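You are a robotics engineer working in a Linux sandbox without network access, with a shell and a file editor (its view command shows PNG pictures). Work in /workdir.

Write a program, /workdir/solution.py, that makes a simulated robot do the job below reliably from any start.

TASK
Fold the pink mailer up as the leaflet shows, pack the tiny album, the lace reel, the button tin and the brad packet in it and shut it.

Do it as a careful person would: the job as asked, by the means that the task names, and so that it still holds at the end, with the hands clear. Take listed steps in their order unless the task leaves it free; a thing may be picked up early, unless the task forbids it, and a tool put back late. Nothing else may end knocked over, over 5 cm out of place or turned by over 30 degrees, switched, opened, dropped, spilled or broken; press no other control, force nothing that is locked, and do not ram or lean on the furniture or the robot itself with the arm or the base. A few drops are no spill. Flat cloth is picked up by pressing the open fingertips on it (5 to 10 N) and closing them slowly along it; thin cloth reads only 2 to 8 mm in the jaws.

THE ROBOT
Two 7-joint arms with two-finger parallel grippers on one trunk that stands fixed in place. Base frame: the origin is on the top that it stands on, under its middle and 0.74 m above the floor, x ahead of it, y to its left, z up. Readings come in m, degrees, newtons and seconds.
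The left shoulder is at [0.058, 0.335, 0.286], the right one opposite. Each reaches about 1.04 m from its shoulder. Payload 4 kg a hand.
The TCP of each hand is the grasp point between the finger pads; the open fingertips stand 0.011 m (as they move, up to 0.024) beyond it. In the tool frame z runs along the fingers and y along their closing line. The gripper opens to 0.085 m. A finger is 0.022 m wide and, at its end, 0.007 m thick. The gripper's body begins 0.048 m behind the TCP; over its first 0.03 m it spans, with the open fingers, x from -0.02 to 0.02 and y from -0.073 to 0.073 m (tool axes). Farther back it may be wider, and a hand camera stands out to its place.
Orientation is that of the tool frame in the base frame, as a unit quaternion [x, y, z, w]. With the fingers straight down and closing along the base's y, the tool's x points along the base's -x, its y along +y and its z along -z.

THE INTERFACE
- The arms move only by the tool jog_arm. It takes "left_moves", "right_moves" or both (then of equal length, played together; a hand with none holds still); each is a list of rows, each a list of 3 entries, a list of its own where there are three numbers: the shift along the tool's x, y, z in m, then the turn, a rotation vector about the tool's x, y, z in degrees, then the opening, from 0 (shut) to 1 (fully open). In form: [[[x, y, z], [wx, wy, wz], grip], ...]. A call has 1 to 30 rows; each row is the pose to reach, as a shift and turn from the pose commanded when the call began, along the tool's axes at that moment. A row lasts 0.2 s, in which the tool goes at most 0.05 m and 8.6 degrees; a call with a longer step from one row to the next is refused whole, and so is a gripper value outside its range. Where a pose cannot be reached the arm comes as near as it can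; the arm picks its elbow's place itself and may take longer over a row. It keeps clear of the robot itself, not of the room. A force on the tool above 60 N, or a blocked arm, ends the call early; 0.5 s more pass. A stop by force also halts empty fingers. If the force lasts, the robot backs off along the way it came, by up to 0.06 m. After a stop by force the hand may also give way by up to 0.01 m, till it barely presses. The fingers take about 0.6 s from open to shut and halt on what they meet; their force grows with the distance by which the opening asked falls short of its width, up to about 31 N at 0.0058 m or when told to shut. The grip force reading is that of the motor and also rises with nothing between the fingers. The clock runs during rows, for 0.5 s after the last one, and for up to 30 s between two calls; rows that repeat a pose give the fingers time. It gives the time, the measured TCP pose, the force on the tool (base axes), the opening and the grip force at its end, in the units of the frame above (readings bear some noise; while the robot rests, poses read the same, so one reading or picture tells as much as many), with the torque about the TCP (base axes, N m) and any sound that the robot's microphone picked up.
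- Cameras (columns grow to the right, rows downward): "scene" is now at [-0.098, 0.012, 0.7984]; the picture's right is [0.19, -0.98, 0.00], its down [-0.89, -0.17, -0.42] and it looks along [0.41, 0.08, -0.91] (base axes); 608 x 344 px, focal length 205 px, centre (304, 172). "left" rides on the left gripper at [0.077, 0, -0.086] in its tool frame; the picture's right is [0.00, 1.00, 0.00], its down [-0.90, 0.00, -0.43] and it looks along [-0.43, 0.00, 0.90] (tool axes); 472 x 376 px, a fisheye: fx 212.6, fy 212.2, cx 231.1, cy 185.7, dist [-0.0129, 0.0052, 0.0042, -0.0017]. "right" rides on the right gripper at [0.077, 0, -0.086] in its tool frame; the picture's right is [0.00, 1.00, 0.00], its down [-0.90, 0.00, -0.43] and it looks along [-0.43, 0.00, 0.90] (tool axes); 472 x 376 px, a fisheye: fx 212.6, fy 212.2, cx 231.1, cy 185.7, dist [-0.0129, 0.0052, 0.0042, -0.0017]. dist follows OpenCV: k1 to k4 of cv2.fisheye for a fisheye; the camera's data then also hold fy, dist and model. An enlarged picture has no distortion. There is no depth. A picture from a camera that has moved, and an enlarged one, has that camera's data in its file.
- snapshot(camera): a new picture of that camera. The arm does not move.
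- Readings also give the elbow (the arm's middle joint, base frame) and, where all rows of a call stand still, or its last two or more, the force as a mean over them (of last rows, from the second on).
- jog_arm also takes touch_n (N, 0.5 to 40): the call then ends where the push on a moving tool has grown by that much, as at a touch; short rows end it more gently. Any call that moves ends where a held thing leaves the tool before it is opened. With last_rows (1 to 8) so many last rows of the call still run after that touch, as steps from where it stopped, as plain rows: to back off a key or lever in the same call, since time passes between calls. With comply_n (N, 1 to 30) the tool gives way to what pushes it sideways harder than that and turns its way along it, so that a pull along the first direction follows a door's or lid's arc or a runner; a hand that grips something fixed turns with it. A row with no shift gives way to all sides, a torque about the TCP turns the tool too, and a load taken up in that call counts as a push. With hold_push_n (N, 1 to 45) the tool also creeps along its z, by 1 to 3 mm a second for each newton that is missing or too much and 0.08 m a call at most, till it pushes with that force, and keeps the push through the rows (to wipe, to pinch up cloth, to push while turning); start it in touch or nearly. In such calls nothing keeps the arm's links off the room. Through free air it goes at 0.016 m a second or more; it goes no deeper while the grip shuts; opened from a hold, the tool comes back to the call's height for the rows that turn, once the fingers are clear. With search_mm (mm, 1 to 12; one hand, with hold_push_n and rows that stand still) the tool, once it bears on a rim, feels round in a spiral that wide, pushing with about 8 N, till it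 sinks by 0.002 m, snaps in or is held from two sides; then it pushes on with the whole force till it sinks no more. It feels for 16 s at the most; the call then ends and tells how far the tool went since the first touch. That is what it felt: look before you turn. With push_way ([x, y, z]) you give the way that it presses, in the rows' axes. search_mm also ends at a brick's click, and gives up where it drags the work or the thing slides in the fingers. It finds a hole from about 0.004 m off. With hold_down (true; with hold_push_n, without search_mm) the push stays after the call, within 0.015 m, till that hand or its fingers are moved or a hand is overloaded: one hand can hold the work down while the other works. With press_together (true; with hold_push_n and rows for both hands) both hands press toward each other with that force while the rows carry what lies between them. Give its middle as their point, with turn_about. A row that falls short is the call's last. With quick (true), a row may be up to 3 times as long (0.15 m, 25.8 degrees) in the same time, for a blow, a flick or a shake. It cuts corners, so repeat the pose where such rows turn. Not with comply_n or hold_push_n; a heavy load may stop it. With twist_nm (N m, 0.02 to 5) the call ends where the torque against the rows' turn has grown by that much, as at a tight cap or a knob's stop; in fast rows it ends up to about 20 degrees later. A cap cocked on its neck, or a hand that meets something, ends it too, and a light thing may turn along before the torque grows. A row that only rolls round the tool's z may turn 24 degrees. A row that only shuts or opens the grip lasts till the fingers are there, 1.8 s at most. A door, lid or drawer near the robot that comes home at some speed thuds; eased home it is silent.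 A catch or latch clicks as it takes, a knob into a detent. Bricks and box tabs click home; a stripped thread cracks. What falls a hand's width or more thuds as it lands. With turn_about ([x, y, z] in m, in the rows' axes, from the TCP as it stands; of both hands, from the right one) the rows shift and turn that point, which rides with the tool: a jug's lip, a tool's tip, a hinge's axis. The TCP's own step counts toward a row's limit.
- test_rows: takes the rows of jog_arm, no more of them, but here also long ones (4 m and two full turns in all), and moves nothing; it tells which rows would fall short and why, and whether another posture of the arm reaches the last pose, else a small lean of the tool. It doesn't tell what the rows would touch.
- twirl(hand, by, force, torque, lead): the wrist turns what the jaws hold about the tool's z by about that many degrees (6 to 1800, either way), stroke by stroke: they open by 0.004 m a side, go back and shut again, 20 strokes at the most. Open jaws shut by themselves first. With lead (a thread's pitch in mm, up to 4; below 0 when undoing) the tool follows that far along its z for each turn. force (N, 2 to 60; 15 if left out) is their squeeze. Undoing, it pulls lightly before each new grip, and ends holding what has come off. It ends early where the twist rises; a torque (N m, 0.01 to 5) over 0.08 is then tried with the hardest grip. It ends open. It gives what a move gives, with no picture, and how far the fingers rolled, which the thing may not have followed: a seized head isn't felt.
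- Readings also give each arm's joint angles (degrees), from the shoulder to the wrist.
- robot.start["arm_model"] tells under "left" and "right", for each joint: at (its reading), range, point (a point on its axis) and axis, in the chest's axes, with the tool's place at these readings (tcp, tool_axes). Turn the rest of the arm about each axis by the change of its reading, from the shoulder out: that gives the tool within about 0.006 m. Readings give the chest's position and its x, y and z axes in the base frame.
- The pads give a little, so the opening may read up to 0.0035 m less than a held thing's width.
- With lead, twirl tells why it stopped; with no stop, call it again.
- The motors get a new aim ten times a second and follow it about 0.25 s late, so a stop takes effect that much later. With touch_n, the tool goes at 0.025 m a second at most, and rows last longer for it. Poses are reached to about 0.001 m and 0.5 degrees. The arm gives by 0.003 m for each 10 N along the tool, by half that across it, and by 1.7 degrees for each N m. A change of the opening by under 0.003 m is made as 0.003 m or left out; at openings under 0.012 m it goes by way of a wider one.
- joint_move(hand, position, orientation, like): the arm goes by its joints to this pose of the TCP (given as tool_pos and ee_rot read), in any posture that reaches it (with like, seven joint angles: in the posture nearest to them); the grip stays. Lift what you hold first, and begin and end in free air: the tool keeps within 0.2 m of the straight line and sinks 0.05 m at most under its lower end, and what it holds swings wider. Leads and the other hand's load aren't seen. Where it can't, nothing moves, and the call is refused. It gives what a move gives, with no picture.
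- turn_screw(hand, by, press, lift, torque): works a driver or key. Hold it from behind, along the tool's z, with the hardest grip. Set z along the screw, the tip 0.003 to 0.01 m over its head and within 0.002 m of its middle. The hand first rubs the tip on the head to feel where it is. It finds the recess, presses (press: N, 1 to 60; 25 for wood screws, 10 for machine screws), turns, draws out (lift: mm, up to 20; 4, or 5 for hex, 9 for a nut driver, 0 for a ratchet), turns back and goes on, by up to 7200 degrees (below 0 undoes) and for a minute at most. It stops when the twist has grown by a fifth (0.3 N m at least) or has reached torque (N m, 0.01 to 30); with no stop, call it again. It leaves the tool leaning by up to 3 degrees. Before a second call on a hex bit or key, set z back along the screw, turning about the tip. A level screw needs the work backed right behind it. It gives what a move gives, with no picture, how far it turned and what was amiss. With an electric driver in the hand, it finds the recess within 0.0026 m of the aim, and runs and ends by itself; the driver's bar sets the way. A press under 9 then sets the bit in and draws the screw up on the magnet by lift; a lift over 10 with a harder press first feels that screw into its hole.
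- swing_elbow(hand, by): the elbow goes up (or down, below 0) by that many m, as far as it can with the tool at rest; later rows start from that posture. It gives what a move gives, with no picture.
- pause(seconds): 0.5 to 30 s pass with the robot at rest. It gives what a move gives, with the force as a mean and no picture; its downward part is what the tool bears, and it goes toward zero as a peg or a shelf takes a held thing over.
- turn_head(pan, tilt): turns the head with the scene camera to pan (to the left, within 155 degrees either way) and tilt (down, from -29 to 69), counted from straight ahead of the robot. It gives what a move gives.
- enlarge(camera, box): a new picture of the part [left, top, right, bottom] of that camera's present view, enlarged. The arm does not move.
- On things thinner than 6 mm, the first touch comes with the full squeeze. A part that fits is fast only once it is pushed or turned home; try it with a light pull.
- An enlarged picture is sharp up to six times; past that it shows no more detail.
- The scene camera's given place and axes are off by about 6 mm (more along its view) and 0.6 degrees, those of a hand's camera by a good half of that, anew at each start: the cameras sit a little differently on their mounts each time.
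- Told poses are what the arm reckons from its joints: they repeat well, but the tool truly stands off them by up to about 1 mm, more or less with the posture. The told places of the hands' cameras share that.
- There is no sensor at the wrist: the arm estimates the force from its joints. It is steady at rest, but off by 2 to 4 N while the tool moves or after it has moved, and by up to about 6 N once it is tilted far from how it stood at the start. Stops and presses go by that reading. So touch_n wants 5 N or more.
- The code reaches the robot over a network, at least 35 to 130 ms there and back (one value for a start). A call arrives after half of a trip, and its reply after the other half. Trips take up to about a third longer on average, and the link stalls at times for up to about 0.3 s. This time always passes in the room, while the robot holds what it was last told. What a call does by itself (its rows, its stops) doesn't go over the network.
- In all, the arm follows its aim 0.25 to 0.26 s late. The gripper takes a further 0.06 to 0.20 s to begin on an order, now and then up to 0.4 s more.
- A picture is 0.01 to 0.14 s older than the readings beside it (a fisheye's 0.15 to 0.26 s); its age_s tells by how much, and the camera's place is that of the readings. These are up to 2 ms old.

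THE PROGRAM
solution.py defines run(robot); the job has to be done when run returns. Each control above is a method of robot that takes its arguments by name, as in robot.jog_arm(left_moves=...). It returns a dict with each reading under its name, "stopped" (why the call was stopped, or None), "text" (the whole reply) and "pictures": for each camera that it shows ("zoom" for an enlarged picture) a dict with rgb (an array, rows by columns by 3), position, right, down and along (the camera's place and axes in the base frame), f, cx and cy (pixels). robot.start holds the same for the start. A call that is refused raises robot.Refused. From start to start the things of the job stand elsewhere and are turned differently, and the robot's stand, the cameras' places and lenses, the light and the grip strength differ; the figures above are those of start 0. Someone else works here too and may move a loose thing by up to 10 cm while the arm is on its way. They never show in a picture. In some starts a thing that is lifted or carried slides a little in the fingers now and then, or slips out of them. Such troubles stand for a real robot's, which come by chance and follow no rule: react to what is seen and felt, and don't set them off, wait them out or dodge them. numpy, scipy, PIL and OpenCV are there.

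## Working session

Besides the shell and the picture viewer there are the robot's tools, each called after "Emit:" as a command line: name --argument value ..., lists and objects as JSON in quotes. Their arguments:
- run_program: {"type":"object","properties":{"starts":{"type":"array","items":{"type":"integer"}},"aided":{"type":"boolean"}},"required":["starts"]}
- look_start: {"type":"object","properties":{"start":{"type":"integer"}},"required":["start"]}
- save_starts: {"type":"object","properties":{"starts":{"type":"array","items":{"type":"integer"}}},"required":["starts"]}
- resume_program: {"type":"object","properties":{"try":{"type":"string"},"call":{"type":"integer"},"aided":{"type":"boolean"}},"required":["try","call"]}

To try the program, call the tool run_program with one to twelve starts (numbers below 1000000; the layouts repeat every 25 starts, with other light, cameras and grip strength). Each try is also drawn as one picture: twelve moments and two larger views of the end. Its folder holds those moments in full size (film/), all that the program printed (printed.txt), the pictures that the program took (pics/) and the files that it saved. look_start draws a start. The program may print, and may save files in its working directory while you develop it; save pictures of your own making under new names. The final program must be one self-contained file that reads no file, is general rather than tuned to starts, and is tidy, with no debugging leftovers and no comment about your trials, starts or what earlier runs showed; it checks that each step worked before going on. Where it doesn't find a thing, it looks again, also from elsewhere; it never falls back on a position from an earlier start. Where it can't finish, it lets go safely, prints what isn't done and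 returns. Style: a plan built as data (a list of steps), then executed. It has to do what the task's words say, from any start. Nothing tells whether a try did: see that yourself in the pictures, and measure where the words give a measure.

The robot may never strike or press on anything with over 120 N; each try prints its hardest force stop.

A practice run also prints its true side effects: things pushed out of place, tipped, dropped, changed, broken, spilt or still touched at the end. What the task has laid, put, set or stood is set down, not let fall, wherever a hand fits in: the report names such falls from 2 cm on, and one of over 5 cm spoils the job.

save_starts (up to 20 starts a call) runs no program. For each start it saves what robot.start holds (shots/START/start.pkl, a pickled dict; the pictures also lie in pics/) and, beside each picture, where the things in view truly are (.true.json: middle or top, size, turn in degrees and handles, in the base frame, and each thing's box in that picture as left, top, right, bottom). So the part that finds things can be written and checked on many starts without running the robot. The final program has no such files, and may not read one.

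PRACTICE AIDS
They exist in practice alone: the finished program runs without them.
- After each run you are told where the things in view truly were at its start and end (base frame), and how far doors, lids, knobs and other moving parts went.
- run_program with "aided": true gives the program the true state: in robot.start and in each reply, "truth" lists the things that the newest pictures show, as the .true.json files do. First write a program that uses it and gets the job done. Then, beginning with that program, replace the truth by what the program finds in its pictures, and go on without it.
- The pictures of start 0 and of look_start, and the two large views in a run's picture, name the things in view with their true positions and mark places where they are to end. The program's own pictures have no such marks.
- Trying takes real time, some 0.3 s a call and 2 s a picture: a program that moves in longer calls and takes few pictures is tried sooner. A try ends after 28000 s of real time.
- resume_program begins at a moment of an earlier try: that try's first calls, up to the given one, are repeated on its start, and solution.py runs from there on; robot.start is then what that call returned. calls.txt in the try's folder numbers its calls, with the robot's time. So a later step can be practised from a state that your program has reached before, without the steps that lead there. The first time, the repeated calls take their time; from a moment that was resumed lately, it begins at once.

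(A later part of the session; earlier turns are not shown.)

```bash
cd /workdir; ls; wc -l src/*.py dev/*.py; cat src/a_basics.py src/b_arm.py
```

```text
dev
geo.py
montage.py
pics
rect.py
runs
sheet.py
shots
solution.py
src
start0
tops.py
   150 src/a_basics.py
   119 src/b_arm.py
    79 src/c_mailer.py
   239 src/d_vision.py
    40 src/e_goods.py
   273 src/f_strokes.py
   211 src/g_planner.py
   118 src/h_hands.py
    71 src/h_zeyes.py
   283 src/i_job.py
   257 dev/core.py
    61 dev/dbg.py
    13 dev/e1.py
    18 dev/e10.py
    21 dev/e11.py
    21 dev/e12.py
    11 dev/e13.py
    28 dev/e14.py
    14 dev/e15.py
    62 dev/e16.py
    11 dev/e17.py
    23 dev/e18.py
    35 dev/e19.py
    16 dev/e2.py
    27 dev/e20.py
    18 dev/e3.py
     8 dev/e4.py
    18 dev/e5.py
    22 dev/e6.py
    12 dev/e7.py
     9 dev/e8.py
    14 dev/e9.py
    62 dev/fake.py
    35 dev/kin.py
    92 dev/lib0.py
     5 dev/load.py
  2496 total
"""Folds the pink mailer, packs the four goods into it and shuts it.

Lengths are in mm and angles in degrees, except at the robot's interface. The mailer's own frame has its
origin under the middle of its floor, x along the front wall, y toward the lid and z up.
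"""
import functools
import itertools
from dataclasses import dataclass, field

import cv2
import numpy as np
from scipy import ndimage, sparse
from scipy.optimize import least_squares
from scipy.sparse.csgraph import dijkstra
from scipy.spatial import cKDTree
from scipy.spatial.transform import Rotation

X, Y, UP = np.eye(3)
SIDES = {-1: "left", 1: "right"}


class GiveUp(Exception):
    """The job cannot be finished; the text says why."""


# ---------------------------------------------------------------- geometry

def vec(*parts):
    return np.array(parts, float)


def norm(v):
    return np.sqrt(np.einsum("...i,...i", v, v))


def unit(v):
    return v / np.maximum(norm(v), 1e-9)[..., None]


def sin(a):
    return np.sin(np.radians(a))


def cos(a):
    return np.cos(np.radians(a))


def heading(v):
    return np.degrees(np.arctan2(v[..., 1], v[..., 0]))


def toward(a):
    return np.stack([cos(a), sin(a), 0 * np.asarray(a)], -1)


def wrap(a):
    return (a + 180) % 360 - 180


def turn(axis, angle):
    return Rotation.from_rotvec(unit(axis) * np.radians(angle)).as_matrix()


def span(a, b, step):
    """Values from a to b, both included, at most one step apart."""
    return np.linspace(a, b, int(np.ceil(abs(b - a) / step)) + 1)


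def grid(*axes):
    return np.stack(np.meshgrid(*axes, indexing="ij"), -1)


def plane(xs, ys, z=0.0):
    return grid(xs, ys, [z])[:, :, 0]


def arc(hinge, out, angle, radius):
    """A point of a flap that lay along `out` and has risen by this angle."""
    return hinge + radius * (out * cos(angle) + UP * sin(angle))


def carry(place, points):
    """Points of a thing in the base frame; its place is (x, y, yaw), or an array of such."""
    place, points = np.asarray(place, float), np.asarray(points, float)
    x, y, yaw = (place[..., i].reshape(place.shape[:-1] + (1,) * (points.ndim - 1)) for i in range(3))
    c, s = cos(yaw), sin(yaw)
    u, v = points[..., 0], points[..., 1]
    return np.stack([x + c * u - s * v, y + s * u + c * v, points[..., 2] + 0 * x], -1)


def uncarry(place, points):
    return (points - place * vec(1, 1, 0)) @ turn(UP, place[2])


def finger_reach(gap):
    """How far the fingertips stand beyond the TCP."""
    return 24.0 - 0.935 * (56.9 - np.sqrt(57.1 ** 2 - (gap / 2 - 4.9) ** 2))


@dataclass
class Pose:
    """A hand's TCP, its axes and the gap between its fingers."""
    p: np.ndarray
    R: np.ndarray
    gap: float

    def shifted(self, d):
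        return Pose(self.p + d, self.R, self.gap)

    def opened(self, gap):
        return Pose(self.p, self.R, gap)

    def at(self, place):
        return Pose(carry(place, self.p), turn(UP, place[2]) @ self.R, self.gap)

    @property
    def tip(self):
        return self.p + self.R[:, 2] * finger_reach(self.gap)


def aimed(tip, fingers, camera, gap=0.0):
    """The pose with the fingertips' middle at tip, the fingers along one way and the camera toward another."""
    z = unit(fingers)
    x = unit(camera - z * (camera @ z))
    return Pose(tip - z * finger_reach(gap), np.column_stack([x, np.cross(z, x), z]), gap)


def tool(tip, camera, gap=0.0, lean=0 * X, pad=None, back=0.0):
    """A hand that points down, with its body leaning toward `lean` by the angle that is its length.

    With `pad`, the point given is not the middle but on the finger that lies that way: on its pad, or `back` behind it.
    """
    tilt = turn(np.cross(UP, lean), norm(lean))
    pose = aimed(np.asarray(tip, float), tilt @ -UP, tilt @ camera, gap)
    if pad is None:
        return pose
    return pose.shifted(-pose.R[:, 1] * np.sign(pose.R[:, 1] @ pad) * (gap / 2 + back))


def rows_through(start, path, step=48.0):
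    """Poses along a path that are near enough to each other for one row each."""
    rows = []
    for a, b in zip([start] + path, path):
        swing = Rotation.from_matrix(a.R.T @ b.R).as_rotvec()
        n = max(1, int(np.ceil(max(norm(b.p - a.p) / step, np.degrees(norm(swing)) / 8.0) - 1e-6)))
        rows += [Pose(a.p + (b.p - a.p) * t, a.R @ Rotation.from_rotvec(swing * t).as_matrix(), b.gap)
                 for t in np.arange(1, n + 1) / n]
    return rows


# ---------------------------------------------------------------- the arms

HANDS = ("left", "right")
OTHER = {"left": "right", "right": "left"}
SHOULDER = {"left": vec(60, 330, 286), "right": vec(60, -330, 286)}
MIRROR = {"left": vec(-1, 1, 1, 1, 1, 1, 1), "right": vec(1, 1, -1, 1, -1, 1, -1)}
JOINT_LIMIT = vec(175, 126, 175, 145, 175, 117, 175)
UPPER_ARM, FOREARM, HAND = 421.0, 314.0, 309.5
FULL_GAP = 85.0
PARKED = {"left": vec(-15, 0, 0, 95, 0, 70, 0), "right": vec(-15, 0, 0, 95, 0, 70, 0)}

# Balls (x, y, z, radius) that fill a hand, in its tool frame, and the robot's fixed parts, in the base frame.
HAND_BALLS = np.array([(0, 0, 8, 14), (0, 0, -20, 24), (0, 46, -52, 22), (0, -46, -52, 22), (0, 0, -70, 30),
                       (-38, 0, -98, 24), (79, 0, -98, 24), (52, 24, -152, 26), (52, -24, -152, 26),
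                       (0, 0, -120, 40), (0, 0, -180, 44), (0, 0, -245, 46), (0, 0, -HAND, 54)], float)
ARM_RADII = np.r_[HAND_BALLS[:, 3], 46, 44, 46, 58, 52, 50, 50]
TRUNK_BALLS = np.array([(10 - z / 4, 0, z, 48 - z / 25) for z in range(40, 760, 60)] + [(-120, 0, 820, 90)], float)
BASE_BALLS = {hand: np.array([(60, SHOULDER[hand][1], z, 55) for z in (40, 100, 160, 220, 286)], float) for hand in HANDS}


def elbow_for(hand, wrist, swivel=0.0):
    """The elbow's place, swung this far from the top about the line from shoulder to wrist."""
    line = wrist - SHOULDER[hand]
    reach, way = norm(line)[..., None], unit(line)
    along = np.clip((UPPER_ARM ** 2 - FOREARM ** 2 + reach ** 2) / (2 * reach), 1 - UPPER_ARM, UPPER_ARM - 1)
    top = unit(UP - way * way[..., 2:])
    side = top * cos(swivel) + np.cross(way, top) * sin(swivel)
    return SHOULDER[hand] + way * along + side * np.sqrt(UPPER_ARM ** 2 - along ** 2)


def euler_zyz(R, flip):
    a, b, c = np.degrees([np.arctan2(R[1, 2], R[0, 2]), np.arccos(np.clip(R[2, 2], -1, 1)), np.arctan2(R[2, 1], -R[2, 0])])
    return wrap(vec(a + 180, -b, c + 180) if flip else vec(a, b, c))


def joints_for(hand, pose, swivel=0.0, flip=False):
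    wrist = pose.p - pose.R[:, 2] * HAND
    elbow = elbow_for(hand, wrist, swivel)
    upper, fore = unit(elbow - SHOULDER[hand]), unit(wrist - elbow)
    hinge = unit(np.cross(upper, fore))
    shoulder, forearm = (np.column_stack([np.cross(hinge, link), hinge, link]) for link in (upper, fore))
    first = min(euler_zyz(shoulder, False), euler_zyz(shoulder, True), key=lambda a: abs(a[2]))
    last = euler_zyz(forearm.T @ pose.R * [-1, -1, 1], flip)
    return np.r_[first, np.degrees(np.arccos(upper @ fore)), last] * MIRROR[hand]


def postures_for(hand, pose):
    return np.array([joints_for(hand, pose, swivel, flip) for flip in (False, True) for swivel in range(-60, 61, 15)])


def chain(hand, joints):
    """The places of the joints and the TCP, the joints' axes and the tool's axes, for arrays of joint angles."""
    c, s = (f(joints * MIRROR[hand])[..., None] for f in (cos, sin))
    x, y, z, p = (np.broadcast_to(v, joints.shape[:-1] + (3,)) for v in (X, Y, UP, SHOULDER[hand]))
    places, axes = [p], []
    for i, link in enumerate((0, 0, UPPER_ARM, 0, FOREARM, 0, HAND)):
        ci, si = c[..., i, :], s[..., i, :]
        axes.append((y if i % 2 else z) * MIRROR[hand][i])
        if i % 2:
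            z, x = ci * z + si * x, ci * x - si * z
        else:
            x, y = ci * x + si * y, ci * y - si * x
        places.append(places[-1] + z * link)
    return np.stack(places, -2), np.stack(axes, -2), np.stack([-x, -y, z], -1)


def follow(hand, joints, rows):
    """The joint angles (posture, row, joint) as the robot jogs through rows with the least joint motion."""
    track = []
    for pose in rows:
        for share in (0.5, 1, 1):
            places, axes, R = chain(hand, joints)
            miss = np.c_[(pose.p - places[:, 7]) / 1000, Rotation.from_matrix(pose.R @ R.transpose(0, 2, 1)).as_rotvec()]
            Jt = np.concatenate([np.cross(axes, places[:, 7:] - places[:, :7]) / 1000, axes], -1)
            push = np.linalg.solve(Jt.transpose(0, 2, 1) @ Jt + 1e-4 * np.eye(6), miss[..., None] * share)
            joints = joints + np.degrees(Jt @ push)[..., 0]
        track.append(joints)
    return np.stack(track, 1)


def arm_balls(hand, joints):
    """The middles of the balls, of sizes ARM_RADII, that fill an arm."""
    places, _, R = chain(hand, joints)
    elbow, wrist, tcp = (places[..., i, None, :] for i in (3, 5, 7))
    return np.concatenate([tcp + np.einsum("...ij,nj->...ni", R, HAND_BALLS[:, :3]),
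                           wrist + (elbow - wrist) * vec(0.25, 0.5, 0.75, 1)[:, None],
                           elbow + (SHOULDER[hand] - elbow) * vec(0.2, 0.45, 0.7)[:, None]], -2)


def gaps(middles, radii, others, other_radii):
    """The least gap between two sets of balls; leading axes broadcast."""
    return (norm(middles[..., :, None, :] - others[..., None, :, :]) - radii[:, None] - other_radii).min((-1, -2))


def self_room(hand, joints):
    """How far an arm is from its joints' stops (3 mm a degree) and from the robot's fixed parts."""
    balls = arm_balls(hand, joints)
    fixed, own = np.r_[TRUNK_BALLS, BASE_BALLS[OTHER[hand]]], BASE_BALLS[hand]
    return np.min([3 * (JOINT_LIMIT - abs(joints)).min(-1), 3 * (abs(joints[..., 3]) - 20),
                   gaps(balls, ARM_RADII, fixed[:, :3], fixed[:, 3]),
                   gaps(balls[..., :-5, :], ARM_RADII[:-5], own[:, :3], own[:, 3])], 0)


def posture_unease(joints):
    """A small cost for a swung elbow and a turned-over wrist, which make the ways there long."""
    return abs(joints[..., 2]) / 10 + np.maximum(abs(joints[..., 4]) - 80, 0) / 6


def rough_arm(hand, tcp, fingers):
    """For arrays of TCPs and finger directions: a quick self_room with the elbow on top, and balls of 48 mm along the arm."""
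    wrist = tcp - fingers * HAND
    elbow = elbow_for(hand, wrist)
    reach = norm(wrist - SHOULDER[hand])
    bend = np.degrees(np.arccos(np.clip((unit(wrist - elbow) * fingers).sum(-1), -1, 1)))
    balls = np.stack([tcp - fingers * 170, wrist, (wrist + elbow) / 2, elbow], -2)
    posts = [norm(balls[..., :3, :2]).min(-1) - 98] + [norm(balls[..., :2, :2] - s[:2]).min(-1) - 110 for s in SHOULDER.values()]
    return np.min([reach - 250, 2 * (718 - reach), 3 * (116 - bend)] + posts, 0), balls
```

```bash
cd /workdir; cat src/c_mailer.py src/d_vision.py src/e_goods.py
```

```text
# ---------------------------------------------------------------- the mailer

CARD = 3.0


def both_halves(half):
    return half + [(-x, y) for x, y in half[::-1]]


def make_panels():
    """For each panel: the panel it hangs on, a point of its crease, the way it lies from there, and its flat outline."""
    panels = {
        "floor": (None, (0, 0), Y, both_halves([(108.4, -66.5), (108.4, 66.5)])),
        "front wall": ("floor", (0, -66.5), -Y,
                       both_halves([(106.5, -66.5), (106.5, -131.5), (11, -131.5), (8, -124), (1, -121)])),
        "back wall": ("floor", (0, 66.5), Y, both_halves([(106.5, 66.5), (106.5, 131.5)])),
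        "lid": ("back wall", (0, 131.5), Y, both_halves([(98.5, 131.5), (98.5, 262)])),
        "tuck": ("lid", (0, 261.2), Y, both_halves([(93, 261.2), (93, 300), (90, 311), (82, 318.5), (71, 321.5)])),
    }
    ear = [(105, 69.5), (165, 69.5), (168.3, 73), (168.3, 113.5), (144, 127), (105, 130)]
    wing = [(97, 134), (107, 136), (117, 140.5), (129, 151), (141, 166.5), (153.7, 189.5), (153.7, 236), (97, 256.5)]
    for s, side in SIDES.items():
        for name, parent, crease, outline in (
                ("front ear", "front wall", 105, [(x, -y) for x, y in ear]),
                ("back ear", "back wall", 105, ear),
                ("outer wall", "floor", 108.4, [(108.4, -68), (173.2, -68), (173.2, 68), (108.4, 68)]),
                ("wall top", side + " outer wall", 173.2, [(173.2, -64), (180, -64), (180, 64), (173.2, 64)]),
                ("inner wall", side + " wall top", 180, [(180, -64), (244.5, -61), (244.5, 61), (180, 64)]),
                ("wing", "lid", 97, wing)):
            panels[f"{side} {name}"] = (parent, (s * crease, 0), s * X, [(s * x, y) for x, y in outline])
    return panels


def rim_of(outline, step=7.0):
    """Points along an outline, counter-clockwise, with their outward directions; corners have none."""
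    corners = np.c_[outline, np.zeros(len(outline))]
    if np.cross(corners, np.roll(corners, -1, 0))[:, 2].sum() < 0:
        corners = corners[::-1]
    points, outward = [], []
    for a, b in zip(corners, np.roll(corners, -1, 0)):
        for t in span(0, 1, step / norm(b - a))[:-1]:
            points.append(a + (b - a) * t)
            outward.append(np.cross(unit(b - a), UP) * (t > 0))
    return np.array(points), np.array(outward)


def face_of(outline, step=18.0):
    """Points spread over the inside of an outline."""
    outline = np.float32(outline)
    points = plane(*(span(a + 3, b - 3, step) for a, b in zip(outline.min(0), outline.max(0)))).reshape(-1, 3)
    return points[[cv2.pointPolygonTest(outline, (x, y), True) > 2 for x, y, _ in points]]


PANELS = make_panels()
RIMS = {name: rim_of(panel[3]) for name, panel in PANELS.items()}
FACES = {name: face_of(panel[3]) for name, panel in PANELS.items()}
FLAT = dict.fromkeys(PANELS, 0.0)


def folded(angles):
    """For each panel the turn and shift that bring its flat points to their place in the mailer's frame."""
    frames = {None: (np.eye(3), UP * CARD / 2)}
    for name, (parent, crease, out, _) in PANELS.items():
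        R, t = frames[parent]
        fold, crease = turn(np.cross(out, UP), angles[name]), vec(*crease, 0)
        frames[name] = (R @ fold, t + R @ (crease - fold @ crease))
    del frames[None]
    return frames


def cloud(angles, names=PANELS):
    """Points all over the named panels, in the mailer's frame."""
    return np.concatenate([FACES[name] @ R.T + t for name, (R, t) in folded(angles).items() if name in names])


def outline_cloud(angles):
    return np.concatenate([RIMS[name][0][::4] @ R.T + t for name, (R, t) in folded(angles).items()])


# ---------------------------------------------------------------- pictures

PINK = 0.05


class Picture:
    """A picture with its camera. A mount error is a shift and a turn in the camera's own axes."""

    def __init__(self, data, mount, balls):
        self.data, self.mount = data, mount
        self.rgb = cv2.GaussianBlur(data["rgb"].astype(np.float32), (0, 0), 0.7) + 4
        self.pink = self.rgb @ np.float32([1, -2, 1]) / self.rgb.sum(-1)
        self.warm = np.log(self.rgb[..., 0] / self.rgb[..., 2])
        self.eye, axes = self.camera(mount)
        self.clear = np.ones(self.pink.shape, np.float32)
        for middle, radius in zip(balls[:, :3], balls[:, 3]):
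            if (middle - self.eye) @ axes[:, 2] > 2 * radius + 25:
                ring = toward(np.arange(0, 360, 30)) @ aimed(middle, middle - self.eye, axes[:, 0]).R.T
                cv2.fillConvexPoly(self.clear, np.int32(self.pixels(middle + ring * (radius + 8))), 0)

    def camera(self, mount):
        axes = np.column_stack([self.data[k] for k in ("right", "down", "along")])
        return 1000 * np.array(self.data["position"]) + axes @ mount[:3], axes @ turn(mount[3:], norm(mount[3:]))

    def pixels(self, points, mount=None):
        eye, axes = self.camera(self.mount if mount is None else mount)
        d, data = (points - eye) @ axes, self.data
        if "dist" in data:
            angle = np.arctan2(norm(d[..., :2]), d[..., 2])[..., None]
            flat = unit(d[..., :2]) * angle * np.polyval(np.r_[data["dist"][::-1], 1], angle ** 2)
        else:
            flat = d[..., :2] / np.maximum(d[..., 2:], 1)
        return flat * vec(data["f"], data.get("fy", data["f"])) + vec(data["cx"], data["cy"]) - 0.5

    def scale(self, point):
        """Pixels to a mm at this point."""
        return self.data["f"] / norm(point - self.eye)

    def step_down(self, image, pixels, normals, reach):
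        """Where the image falls most along each normal, within reach: how far on, and the levels before and after."""
        offsets = np.arange(-np.ceil(reach) - 3, np.ceil(reach) + 3.1, 0.5)
        line = pixels[:, None] + normals[:, None] * offsets[:, None]
        sideways = normals[:, None, ::-1] * [1, -1]
        profile = np.mean([sample(image, line + sideways * k) for k in (-1.5, 0, 1.5)], 0)
        fall = profile[:, 4:-8] - profile[:, 8:-4]
        i, n = fall[:, 1:-1].argmax(1) + 1, np.arange(len(pixels))
        before, at, after = (fall[n, i + k] for k in (-1, 0, 1))
        nudge = np.clip((after - before) / (2 * np.maximum(2 * at - before - after, 1e-9)), -1, 1)
        return offsets[i + 6] + nudge / 2, profile[n, i], profile[n, i + 12]


def sample(image, pixels):
    """The image's values at these pixels, or 0 outside it."""
    return ndimage.map_coordinates(image, [pixels[..., 1], pixels[..., 0]], order=1)


def solve(residuals, guess, prior, spread):
    """Robust Gauss-Newton steps; residuals are in mm. Returns the values and how uncertain each stays."""
    for _ in range(3):
        r = residuals(guess)
        J = np.column_stack([(residuals(guess + d) - r) / 0.05 for d in 0.05 * np.eye(len(guess))])
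        weight = 1 / (1 + (r / max(0.6, 1.5 * np.median(abs(r)))) ** 2) / 4
        normal = J.T @ (J * weight[:, None]) + np.diag(spread ** -2.0)
        guess = guess - np.linalg.solve(normal, J.T @ (weight * r) + (guess - prior) / spread ** 2)
    return guess, np.sqrt(np.diag(np.linalg.inv(normal)))


# ---------------------------------------------------------------- seeing the mailer

def stencil(outline):
    image = np.zeros((660, 660), np.uint8)
    return cv2.fillPoly(image, [np.int32(np.round(outline)) + 330], 1).astype(bool)


STENCILS = {name: stencil(panel[3]) for name, panel in PANELS.items()}
RIM_PANEL = np.concatenate([[name] * len(RIMS[name][0]) for name in PANELS])


def first_hit(frames, eye, points):
    """How far beyond each point the ray from the eye first meets the card; all in the mailer's frame."""
    nearest = np.full(len(points), np.inf)
    for name, (R, t) in frames.items():
        start, way = (eye - t) @ R, unit(points - eye) @ R
        length = -start[2] / np.where(abs(way[:, 2]) < 1e-6, 1e-6, way[:, 2])
        u, v = np.clip(np.round(start[:2] + way[:, :2] * length[:, None]) + 330, 0, 659).astype(int).T
        nearest = np.where(STENCILS[name][v, u], np.minimum(nearest, length), nearest)
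    return nearest - norm(points - eye)


def rims(frames, eye):
    """The rims of the faces that are turned to the eye, and which way is outward as the eye sees it."""
    points, outward = [], []
    for name, (R, t) in frames.items():
        flat, out = RIMS[name]
        points.append((flat + UP * np.sign((eye - t) @ R[:, 2]) * CARD / 2) @ R.T + t)
        across = unit(np.cross(np.cross(UP, out) @ R.T, points[-1] - eye))
        outward.append(across * np.sign(np.sum(across * (out @ R.T), 1, keepdims=True)))
    return np.concatenate(points), np.concatenate(outward)


def outline_match(picture, place, angles, reach):
    """Finds the pink outline near where it should be.

    Returns a function of place, angles and mount that tells how far off its points are, and the share that was found.
    """
    frames, eye = folded(angles), uncarry(place, picture.eye)
    points, outward = rims(frames, eye)
    free = np.all([np.isinf(first_hit(frames, eye, points + outward * d)) for d in (3, 4 + reach / 2)], 0)
    pixels = picture.pixels(carry(place, points))
    chosen = np.flatnonzero(free & (norm(outward) > 0.5) & (sample(picture.clear, pixels) > 0.5))
    normals = picture.pixels(carry(place, points + outward))[chosen] - pixels[chosen]
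    scale, normals = norm(normals), unit(normals)
    offset, inside, outside = picture.step_down(picture.pink, pixels[chosen], normals, reach * picture.scale(place * vec(1, 1, 0)))
    good = (inside > PINK) & (outside < inside - 0.05) & (abs(offset) < reach * scale + 0.5)
    seen = pixels[chosen] + normals * offset[:, None]

    def misses(place, angles_now=angles, mount=None):
        now = points if angles_now is angles else rims(folded(angles_now), eye)[0]
        return (np.sum((picture.pixels(carry(place, now[chosen]), mount) - seen) * normals, 1) / scale)[good]

    misses.panels, misses.index = RIM_PANEL[chosen][good], chosen[good]
    return misses, good.sum() / max(len(good), 30)


def search_mailer(picture, angles, near=None):
    """The place at which the mailer, so folded, lies most in the pink; anywhere, or within a hand's width of `near`."""
    red, green, blue = cv2.split(picture.rgb)
    pink = np.clip((picture.pink - PINK) / 0.04 + 0.5, 0, 1) * (blue > 0.8 * green) * (red < 2.2 * green)
    pink = np.maximum(pink, 0.5 * (1 - picture.clear))
    points = cloud(angles)

    def best_near(place, reach, swing, step, thin):
        places = place + grid(span(-reach, reach, step), span(-reach, reach, step), span(-swing, swing, step / 2)).reshape(-1, 3)
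        blurred = cv2.GaussianBlur(pink, (0, 0), max(0.5, 0.4 * step * picture.scale(place * vec(1, 1, 0))))
        score = sample(blurred, picture.pixels(carry(places, points[::thin]))).mean(1)
        return score.max(), places[score.argmax()]

    def home_in(place, reach):
        for search in ((reach, 30, 20, 4), (21, 10, 7, 2), (6, 3, 2, 1)):
            score, place = best_near(place, *search)
        return score, place

    if near is not None:
        return home_in(near, 140)[1]
    cells = plane(span(0, 750, 10), span(-600, 600, 10))
    density = ndimage.gaussian_filter(sample(pink * picture.clear, picture.pixels(cells)), 10)
    middle = cells.reshape(-1, 3)[density.argmax()]
    return max((home_in(middle + UP * yaw, 220) for yaw in range(0, 360, 60)), key=lambda found: found[0])[1]


def fit_mounts(looks, cameras):
    """Fits the cameras' mounts to looks at the flat mailer. A look is (rough place, {camera: picture}).

    Returns the mounts and the place in the last look.
    """
    n = len(cameras)
    values = prior = np.r_[np.zeros(6 * n), np.concatenate([place for place, _ in looks])]
    spread = np.r_[np.concatenate([np.repeat([6, 0.6] if c == "scene" else [3.5, 0.35], 3) for c in cameras]),
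                   np.full(3 * len(looks), 50)]

    def unpack(values):
        return dict(zip(cameras, values[:6 * n].reshape(-1, 6))), values[6 * n:].reshape(-1, 3)

    for reach in (22, 12, 6, 3, 2):
        mounts, places = unpack(values)
        matches = []
        for i, (_, pictures) in enumerate(looks):
            for camera, picture in pictures.items():
                picture.mount = mounts[camera]
                matches.append((i, camera, outline_match(picture, places[i], FLAT, reach)[0]))

        def residuals(values):
            mounts, places = unpack(values)
            return np.concatenate([misses(places[i], mount=mounts[camera]) for i, camera, misses in matches])

        values = solve(residuals, values, prior, spread)[0]
    mounts, places = unpack(values)
    return mounts, places[-1]


# ---------------------------------------------------------------- seeing the table

class Table:
    """The table's edge beside the flat mailer, and how far each spot is from the other things on the table."""
    CELL, CORNER = 5.0, vec(-300, -800)

    def __init__(self, picture, place):
        cells = plane(*(c + self.CELL * np.arange(n) for c, n in zip(self.CORNER, (240, 320))))
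        pixels = picture.pixels(cells)
        beyond = ndimage.distance_transform_edt(~np.any(list(STENCILS.values()), 0))
        local = uncarry(place, cells)[..., :2] + 330
        from_mailer = ndimage.map_coordinates(beyond, [local[..., 1], local[..., 0]], order=1, cval=99)
        known = (sample(picture.clear, pixels) > 0.99) & (from_mailer > 8)
        warm = sample(picture.warm, pixels)
        self.tint = np.percentile(warm[known & (from_mailer < 50)], 40)
        wood = warm > max(self.tint, 0.18) + 0.25
        self.find_edge(picture, cells, np.where(wood, 1, -1) * known * (norm(cells - place * vec(1, 1, 0)) < 480))
        shade = np.log(sample(picture.rgb[..., 1], pixels) + 1)
        marked = abs(shade - ndimage.median_filter(shade, 7)) > 0.12
        things = ndimage.binary_opening(wood & known, np.ones((2, 2))) | (marked & ndimage.binary_erosion(known, iterations=2))
        things = ndimage.binary_closing(things & (self.inside(cells) > 12), np.ones((9, 9))) & (from_mailer > 4)
        self.things = ndimage.binary_opening(ndimage.binary_fill_holes(things), np.ones((5, 5)))
        self.free = self.CELL * (ndimage.distance_transform_edt(~self.things) - ndimage.distance_transform_edt(self.things))

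    def find_edge(self, picture, cells, votes):
        best = 0
        for out in toward(np.arange(-180, 180, 1.5)):
            profile = np.bincount(np.int32((cells @ out).ravel() / 5 + 300), votes.ravel(), 600)
            before = np.cumsum(profile) - profile
            contrast = np.maximum(profile.sum() - before, 0) * np.maximum(-before, 0)
            if contrast.max() > best:
                best, self.out, self.offset = contrast.max(), out, 5 * (contrast.argmax() - 300)
        along = np.cross(UP, self.out)
        middle = np.mean(cells[votes != 0] @ along)
        for reach in (14, 6):
            marks = span(middle - 450, middle + 450, 6)
            points = self.out * self.offset + along * marks[:, None]
            pixels = picture.pixels(points)
            normals = picture.pixels(points + self.out) - pixels
            offset, inner, outer = picture.step_down(-picture.warm, pixels, unit(normals), reach * norm(normals).mean())
            good = (inner - outer > 0.25) & (sample(picture.clear, pixels) > 0.5)
            good &= sample(picture.pink, pixels - 8 * normals) < PINK
            if good.sum() < 20:
                raise GiveUp("the table's edge was not found")
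            miss = (offset / norm(normals))[good]
            shift, slope = solve(lambda v: v[0] + v[1] * marks[good] / 100 - miss, vec(0, 0), 0, vec(50, 50))[0]
            self.out, self.offset = unit(self.out - along * slope / 100), self.offset + shift
            along = np.cross(UP, self.out)

    def inside(self, points):
        """How far points lie within the edge."""
        return self.offset - points @ self.out

    def room(self, points):
        """How far points lie from the other things."""
        i, j = np.moveaxis(np.int32((points[..., :2] - self.CORNER) / self.CELL + 0.5), -1, 0)
        return self.free[np.clip(i, 0, self.free.shape[0] - 1), np.clip(j, 0, self.free.shape[1] - 1)]


# ---------------------------------------------------------------- the goods

GRIP_HEIGHT, CARRY_HEIGHT = 9.0, 82.0


@dataclass
class Good:
    """Its size across the grip, along it and up; its slot in the mailer; and the grips (camera side, lean) that fit there."""
    width: float
    length: float
    height: float
    round: bool
    slot: tuple
    grips: tuple

    def distance(self, points):
        """How far points of its own frame lie outside it, seen from above."""
        if self.round:
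            return norm(points[..., :2]) - self.width / 2
        beyond = abs(points[..., :2]) - vec(self.width, self.length) / 2
        return norm(np.maximum(beyond, 0)) + np.minimum(beyond.max(-1), 0)


@dataclass
class Spot:
    """Where a good lies: its place, the height of what it lies on, and whether that is the mailer's floor."""
    place: np.ndarray
    floor: float
    packed: bool = False


BACK_ROW, FRONT_ROW = ((-1, 14), (-1, 30)), ((-1, 6), (1, 10))
GOODS = {
    "tiny album": Good(70, 54, 20, False, (26, 29), BACK_ROW),
    "lace reel": Good(46, 46, 19, True, (-36, -26), FRONT_ROW),
    "button tin": Good(44, 44, 19, True, (36, -26), FRONT_ROW),
    "brad packet": Good(36, 52, 18, False, (-43, 29), BACK_ROW),
}
```

```bash
cd /workdir; cat src/f_strokes.py
```

```text
# ---------------------------------------------------------------- strokes, in the mailer's frame
# Each begins and ends in free air. s is the side that the hand works from: -1 left, 1 right.
# A crease springs back by about half, so flaps are folded far past their place and held there a moment.

@dataclass
class Move:
    poses: list
    step: float = 48.0      # the longest way in a row
    dwell: float = 0.0      # seconds of rest afterwards
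    until: float = 0.0      # if given, the move ends once the hand bears down with this force


def hook(crease, out, length, camera):
    """Presses a pad on the cut edge of a flat flap and lifts it by that, so that it stays off the table."""
    def at(angle, beyond, z=0.0):
        return tool(arc(crease, out, angle, length + beyond) + UP * z, camera, 40, out * 8, pad=out)

    return [Move([at(0, 12, 60), at(0, 7, 6)]), Move([at(0, 6, 2), at(0, 6)], 3),
            Move([at(0, -11)] * 2 + [at(a, -11) for a in span(5, 60, 5)], 5),
            Move([at(55, 12), at(40, 32), at(40, 32, 40)])]


def push_front_wall(s, start, end, dwell):
    def at(angle, radius=50):
        lean = s * X * np.interp(angle, [30, 90], [0, 15]) - Y * np.interp(angle, [20, 60, 130], [45, 20, 0])
        return tool(arc(vec(s * 60, -66.5, 1.5), -Y, angle, radius), s * X, 0, lean, pad=Y, back=9)

    outside = at(start).shifted(-Y * 35)
    return [Move([outside.shifted(UP * 70), outside]), Move([at(a) for a in span(start, end, 10)], 20, dwell),
            Move([at(a) for a in span(end, 70, 15)] + [at(70, 100)])]


def behind_back_wall(s, angle, radius):
    """Shut fingers behind the back wall or lid, with the hand flat enough to pass behind the wing."""
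    up, back = arc(0 * X, Y, angle, 1), arc(0 * X, Y, angle - 90, 1)
    rise, tilt = np.interp(angle, [5, 50, 100, 150], [0, 35, 35, 20]), np.interp(angle, [0, 45, 90, 150], [0, 20, 25, 62])
    body = (s * X * cos(rise) + up * sin(rise)) * cos(tilt) + back * sin(tilt)
    return aimed(vec(s * 78, 66.5, 1.5) + up * radius + back * (1.5 + 11 * cos(tilt)), -body, back)


def lift_back_wall(s):
    """Gets under the lid where it hangs over the table's edge."""
    def at(angle):
        return behind_back_wall(s, angle, np.interp(angle, [15, 60], [115, 58]))

    beside = at(-18).shifted(s * X * 115)
    return [Move([beside.shifted(UP * 150 + s * X * 15), beside]), Move([at(a) for a in span(-18, 97, 8)], 30),
            Move([at(70), at(40), at(40).shifted(s * X * 110), at(40).shifted(s * X * 110 + UP * 50)])]


def push_back_wall(s, start, end, dwell):
    def at(angle):
        return behind_back_wall(s, angle, np.interp(angle, [30, 60], [75, 54]))

    away = at(72).shifted(Y * 25)
    return [Move([at(start).shifted(s * X * 115 + UP * 60), at(start).shifted(s * X * 115)]),
            Move([at(a) for a in span(start, end, 10)], 30, dwell),
            Move([at(a) for a in span(end, 72, 12)] + [away, away.shifted(s * X * 115 + UP * 30)])]


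def swing(s, w, angle):
    """For a flap on an upright crease of the front (w = -1) or back (1): the way it points and the way it moves."""
    return s * X * cos(angle) - w * Y * sin(angle), -s * X * sin(angle) - w * Y * cos(angle)


def fold_ear(s, w, lean=0 * X):
    def at(angle, radius=44, z=14):
        along, ahead = swing(s, w, angle)
        if w > 0:
            tilt = s * X * np.interp(angle, [0, 60, 150], [50, 45, 10]) - Y * np.interp(angle, [0, 90], [0, 24])
            z += np.interp(angle, [40, 120], [18, 0])
        else:
            tilt = s * X * 8 - ahead * 10 + lean
        return tool(vec(s * 105, w * 66.5, z) + along * radius - ahead * 13, s * X, 0, tilt)

    start, entry = (-40, [at(-40, 110, 70), at(-40, 110)]) if w > 0 else (-68, [at(-68, 44, 105)])
    return [Move(entry + [at(a) for a in span(start, 155, 15)], dwell=3),
            Move([at(a) for a in span(155, 60, 15)] + [at(60, 75), at(60, 75, 100)])]


def roll_side_wall(s):
    """Stands the side up, rolls its inner wall over the ears, and presses the ridge with the palm so the tabs click."""
    out = s * X

    def lift(angle):
        lean = out * np.interp(angle, [30, 100], [45, 22]) - Y * np.interp(angle, [20, 70], [0, 12])
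        return tool(arc(vec(s * 108.4, -18, 0), out, angle, 112), Y, 0, lean, pad=-out, back=9)

    def roll(angle, gap):
        touch = arc(vec(s * 105, -18, 70), out, angle, 45) + arc(0 * X, out, angle - 90, 3)
        lean = out * np.interp(angle, [90, 180, 230], [25, 5, 0]) - Y * 12
        return tool(touch, Y, gap, lean, pad=-out, back=9 * np.clip(2 * sin(angle), 0, 1))

    def squeeze(gap, z, x=110.5):
        return tool(vec(s * x, -18, z), Y, gap, -Y * 12, pad=out)

    def press(gap, z):
        return tool(vec(s * 105, 5, z), Y, gap, -Y * 36)

    outside = lift(8.3).shifted(out * 45)
    rolling = ((140, 0), (155, 10), (160, 35), (165, 62), (185, 62), (200, 60), (215, 54), (228, 46))
    return [Move([outside.shifted(UP * 60), outside]),
            Move([lift(a) for a in span(8.3, 105, 7)], 22),
            Move([roll(*state) for state in rolling], 10),
            Move([squeeze(36, 31), squeeze(28, 28), squeeze(20, 26)] + [squeeze(14, 25, 112)] * 2 + [press(14, 28)], dwell=0.5),
            Move([press(8, 28)] * 4 + [press(8, 10)], 4),
            Move([press(8, z) for z in span(7, -14, 3)], until=44),
            Move([press(8, 15)] + [press(30, 25)] * 3 + [press(30, 110)])]


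def on_lid(lid, from_tuck=0.0):
    """A point on the lid's middle line, this far short of the tuck's crease; the lid stands upright at 0 and is shut at 90."""
    return vec(0, 66.5, 66.5) + lid_way(lid) * (129.7 - from_tuck)


def lid_way(angle):
    return UP * cos(angle) - Y * sin(angle)


def bend_tuck(s):
    """Pinches the tuck from the side and twists it about its crease."""
    def at(angle, gap, beside=0):
        return aimed(on_lid(-3) + lid_way(angle) * 30 + s * X * (64 + beside), -s * X, -lid_way(angle), gap)

    return [Move([at(0, 40, 70), at(0, 40)] + [at(0, 0)] * 4 + [at(a, 0) for a in span(0, 122, 7)]),
            Move([at(a, 0) for a in span(122, 65, 7)] + [at(65, 30)] * 3 + [at(65, 30, 110)])]


def fold_wing(s):
    def at(angle, radius=44):
        along, ahead = swing(s, 1, angle)
        lean = s * X * np.interp(angle, [0, 90], [30, 45]) - Y * np.interp(angle, [0, 90, 150], [0, 10, 30])
        return tool(vec(s * 97, 66.5, 132) + along * radius - ahead * 13, s * X, 0, lean)

    return [Move([at(-45, 110)] + [at(a) for a in span(-45, 176, 12)], dwell=4),
            Move([at(a) for a in span(176, 60, 12)] + [at(60, 100)])]


def shut_lid(s):
    """Tips the lid forward, straddles its corner to bend the tuck behind the front wall, and pushes it home."""
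    def rear_pad(lid, from_tuck, gap, lean):
        return tool(on_lid(lid, from_tuck) + lid_way(lid - 90) * 1.5 - s * X * 25, s * X, gap, Y * lean, pad=Y)

    def straddle(lid, tuck, on_tuck):
        rear = on_lid(lid, 45) + lid_way(lid - 90) * 1.5
        front = on_lid(lid) + lid_way(lid + tuck) * on_tuck + lid_way(lid + tuck - 90) * 1.5
        lean = np.degrees(np.arctan2(rear[2] - front[2], rear[1] - front[1]))
        return tool((rear + front) / 2 - s * X * 25, s * X, norm(rear - front), -Y * lean)

    first, last = rear_pad(-16, 25, 85, 20), rear_pad(93, 30, 65, 8)
    return [Move([first.shifted(UP * 95), first]),
            Move([rear_pad(a, 25, 85, 20) for a in span(-16, 32, 6)], 15),
            Move([straddle(32, 63, 45)], 8),
            Move([straddle(a, 63, 42) for a in span(32, 45, 5)]
                 + [straddle(45, a, np.interp(a, [60, 110], [42, 33])) for a in span(63, 110, 5)], 15),
            Move([straddle(a, 110, 33) for a in span(50, 73, 5)]
                 + [rear_pad(72, 45, 56, -10), rear_pad(72, 40, 65, 0)] + [rear_pad(a, 30, 65, 8) for a in span(73, 93, 5)], 6),
            Move([last.shifted(UP * 100)], 25)]


def pinch_front_wall(s, lean, gap, z=0.0):
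    return tool(vec(s * 35, -66.5, 33 + z), s * X, gap, s * X * lean)


def holder(x, y, camera, lean):
    """Shut fingers just over flat card, to hold the mailer down."""
    return tool(vec(x, y, CARD + 1 + 11 * sin(norm(lean))), camera, 0, lean)


def wall_holder(s, camera):
    """The lower pad of a slanted hand just over a finished side wall."""
    return tool(vec(s * 106, 0, 71), camera, 35, s * X * 55, pad=-s * X)


def set_in(slot, camera, lean, gap, z=0.0):
    """The grip on a good that lies at its slot, or this far over it."""
    return tool(vec(*slot, CARD + GRIP_HEIGHT + z), camera, gap, -Y * lean)


# ---------------------------------------------------------------- the plan

@dataclass
class Way:
    """One way to do a step: a stroke, the poses in which the other hand may hold, and what it needs of the table."""
    moves: list
    holders: list = field(default_factory=list)
    on_table: list = field(default_factory=list)
    off_table: list = field(default_factory=list)
    grip: tuple = None

    @property
    def poses(self):
        return [pose for move in self.moves for pose in move.poses]


@dataclass
class Step:
    """A fold is done once its panel stands at `least` degrees, a packing step once its good lies in the mailer."""
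    name: str
    ways: list
    panel: str = None
    least: float = 0.0
    leaves: dict = field(default_factory=dict)
    good: str = None
    needed: bool = True


def make_plan(first):
    """The steps in the leaflet's order; `first` is the side that goes first."""
    both = (first, -first)

    @functools.cache
    def near_back(s):
        return [holder(s * 45, 50, Y, Y * y + s * X * x) for x, y in ((14, 12), (32, 8), (10, 32))]

    @functools.cache
    def inside(s):
        return [holder(s * 45, -8, s * X, s * X * lean) for lean in (10, 22)]

    @functools.cache
    def on_wall(s):
        return [wall_holder(s, Y), wall_holder(s, -Y)]

    def beyond_edge(s):
        return [(s * 70, 104), (s * 240, 104)]

    def ears(wall, angle):
        return {f"{side} {wall} ear": angle for side in SIDES.values()}

    plan = [
        Step("hook the front wall up",
             [Way(hook(vec(s * 45, -66.5, 0), -Y, 65, c * X), near_back(s)) for s in both for c in both],
             "front wall", 14, {"front wall": 25}),
        Step("fold the front wall", [Way(push_front_wall(-s, 16, 168, 5), near_back(s)) for s in both],
             "front wall", 76, {"front wall": 92, **ears("front", -35)}),
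        Step("lift the back wall",
             [Way(lift_back_wall(s), [holder(-s * 30, -10, -s * X, -s * X * lean) for lean in (10, 30)], [], beyond_edge(s))
              for s in both], "back wall", 35, {"back wall": 48}),
        Step("fold the back wall",
             [Way(push_back_wall(s, 28, 160, 18), [holder(-s * 212, 0, -s * X, -s * X * 8 + Y * y) for y in (0, 25, -25)],
                  [(-s * 212, 20)], beyond_edge(s)) for s in both],
             "back wall", 76, {"back wall": 90, "lid": -3, **ears("back", -18)}),
    ]
    for s in both:
        for w, wall in ((1, "back"), (-1, "front")):
            ear, leans = f"{SIDES[s]} {wall} ear", [0 * X] if w > 0 else [0 * X, s * X * 22]
            plan.append(Step(f"fold the {ear} in", [Way(fold_ear(s, w, lean), inside(-s)) for lean in leans], ear, 72, {ear: 88}))
    plan += [
        Step("square the front wall", [Way(push_front_wall(s, 60, 100, 0.5), inside(-s)) for s in both],
             "front wall", 86, {"front wall": 90}, needed=False),
        Step("square the back wall", [Way(push_back_wall(s, 60, 98, 0.5), inside(-s)) for s in both],
             "back wall", 86, {"back wall": 90}, needed=False),
    ]
    for s in both:
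        outer, top, inner = (f"{SIDES[s]} {part}" for part in ("outer wall", "wall top", "inner wall"))
        flap = [(s * 244, 0)]
        plan += [
            Step(f"hook the {inner} up", [Way(hook(vec(s * 176.6, 0, 0), s * X, 68, Y), inside(-s), flap)], inner, 14, {inner: 24}),
            Step(f"roll the {SIDES[s]} side in", [Way(roll_side_wall(s), inside(-s))], outer, 84, {outer: 90, top: 90, inner: 90}),
        ]
    for name, good in GOODS.items():
        stops = ((good.slot[0], -45), CARRY_HEIGHT + 10), (good.slot, CARRY_HEIGHT), (good.slot, 0)
        ways = [Way([Move([set_in(spot, c * Y, lean, good.width + 7, z) for spot, z in stops])], grip=(c, lean))
                for c, lean in good.grips]
        plan.append(Step(f"pack the {name}", ways, good=name))
    plan.append(Step("bend the tuck", [Way(bend_tuck(s), on_wall(-s)) for s in both], "tuck", 50, {"tuck": 63}))
    for s in both:
        wing = f"{SIDES[s]} wing"
        plan.append(Step(f"fold the {wing} in", [Way(fold_wing(s), on_wall(-s))], wing, 83, {wing: 91}))
    plan.append(Step("shut the lid", [Way(shut_lid(s), on_wall(-s)) for s in both], "lid", 86, {"lid": 91, "tuck": 90}))
    return plan
```

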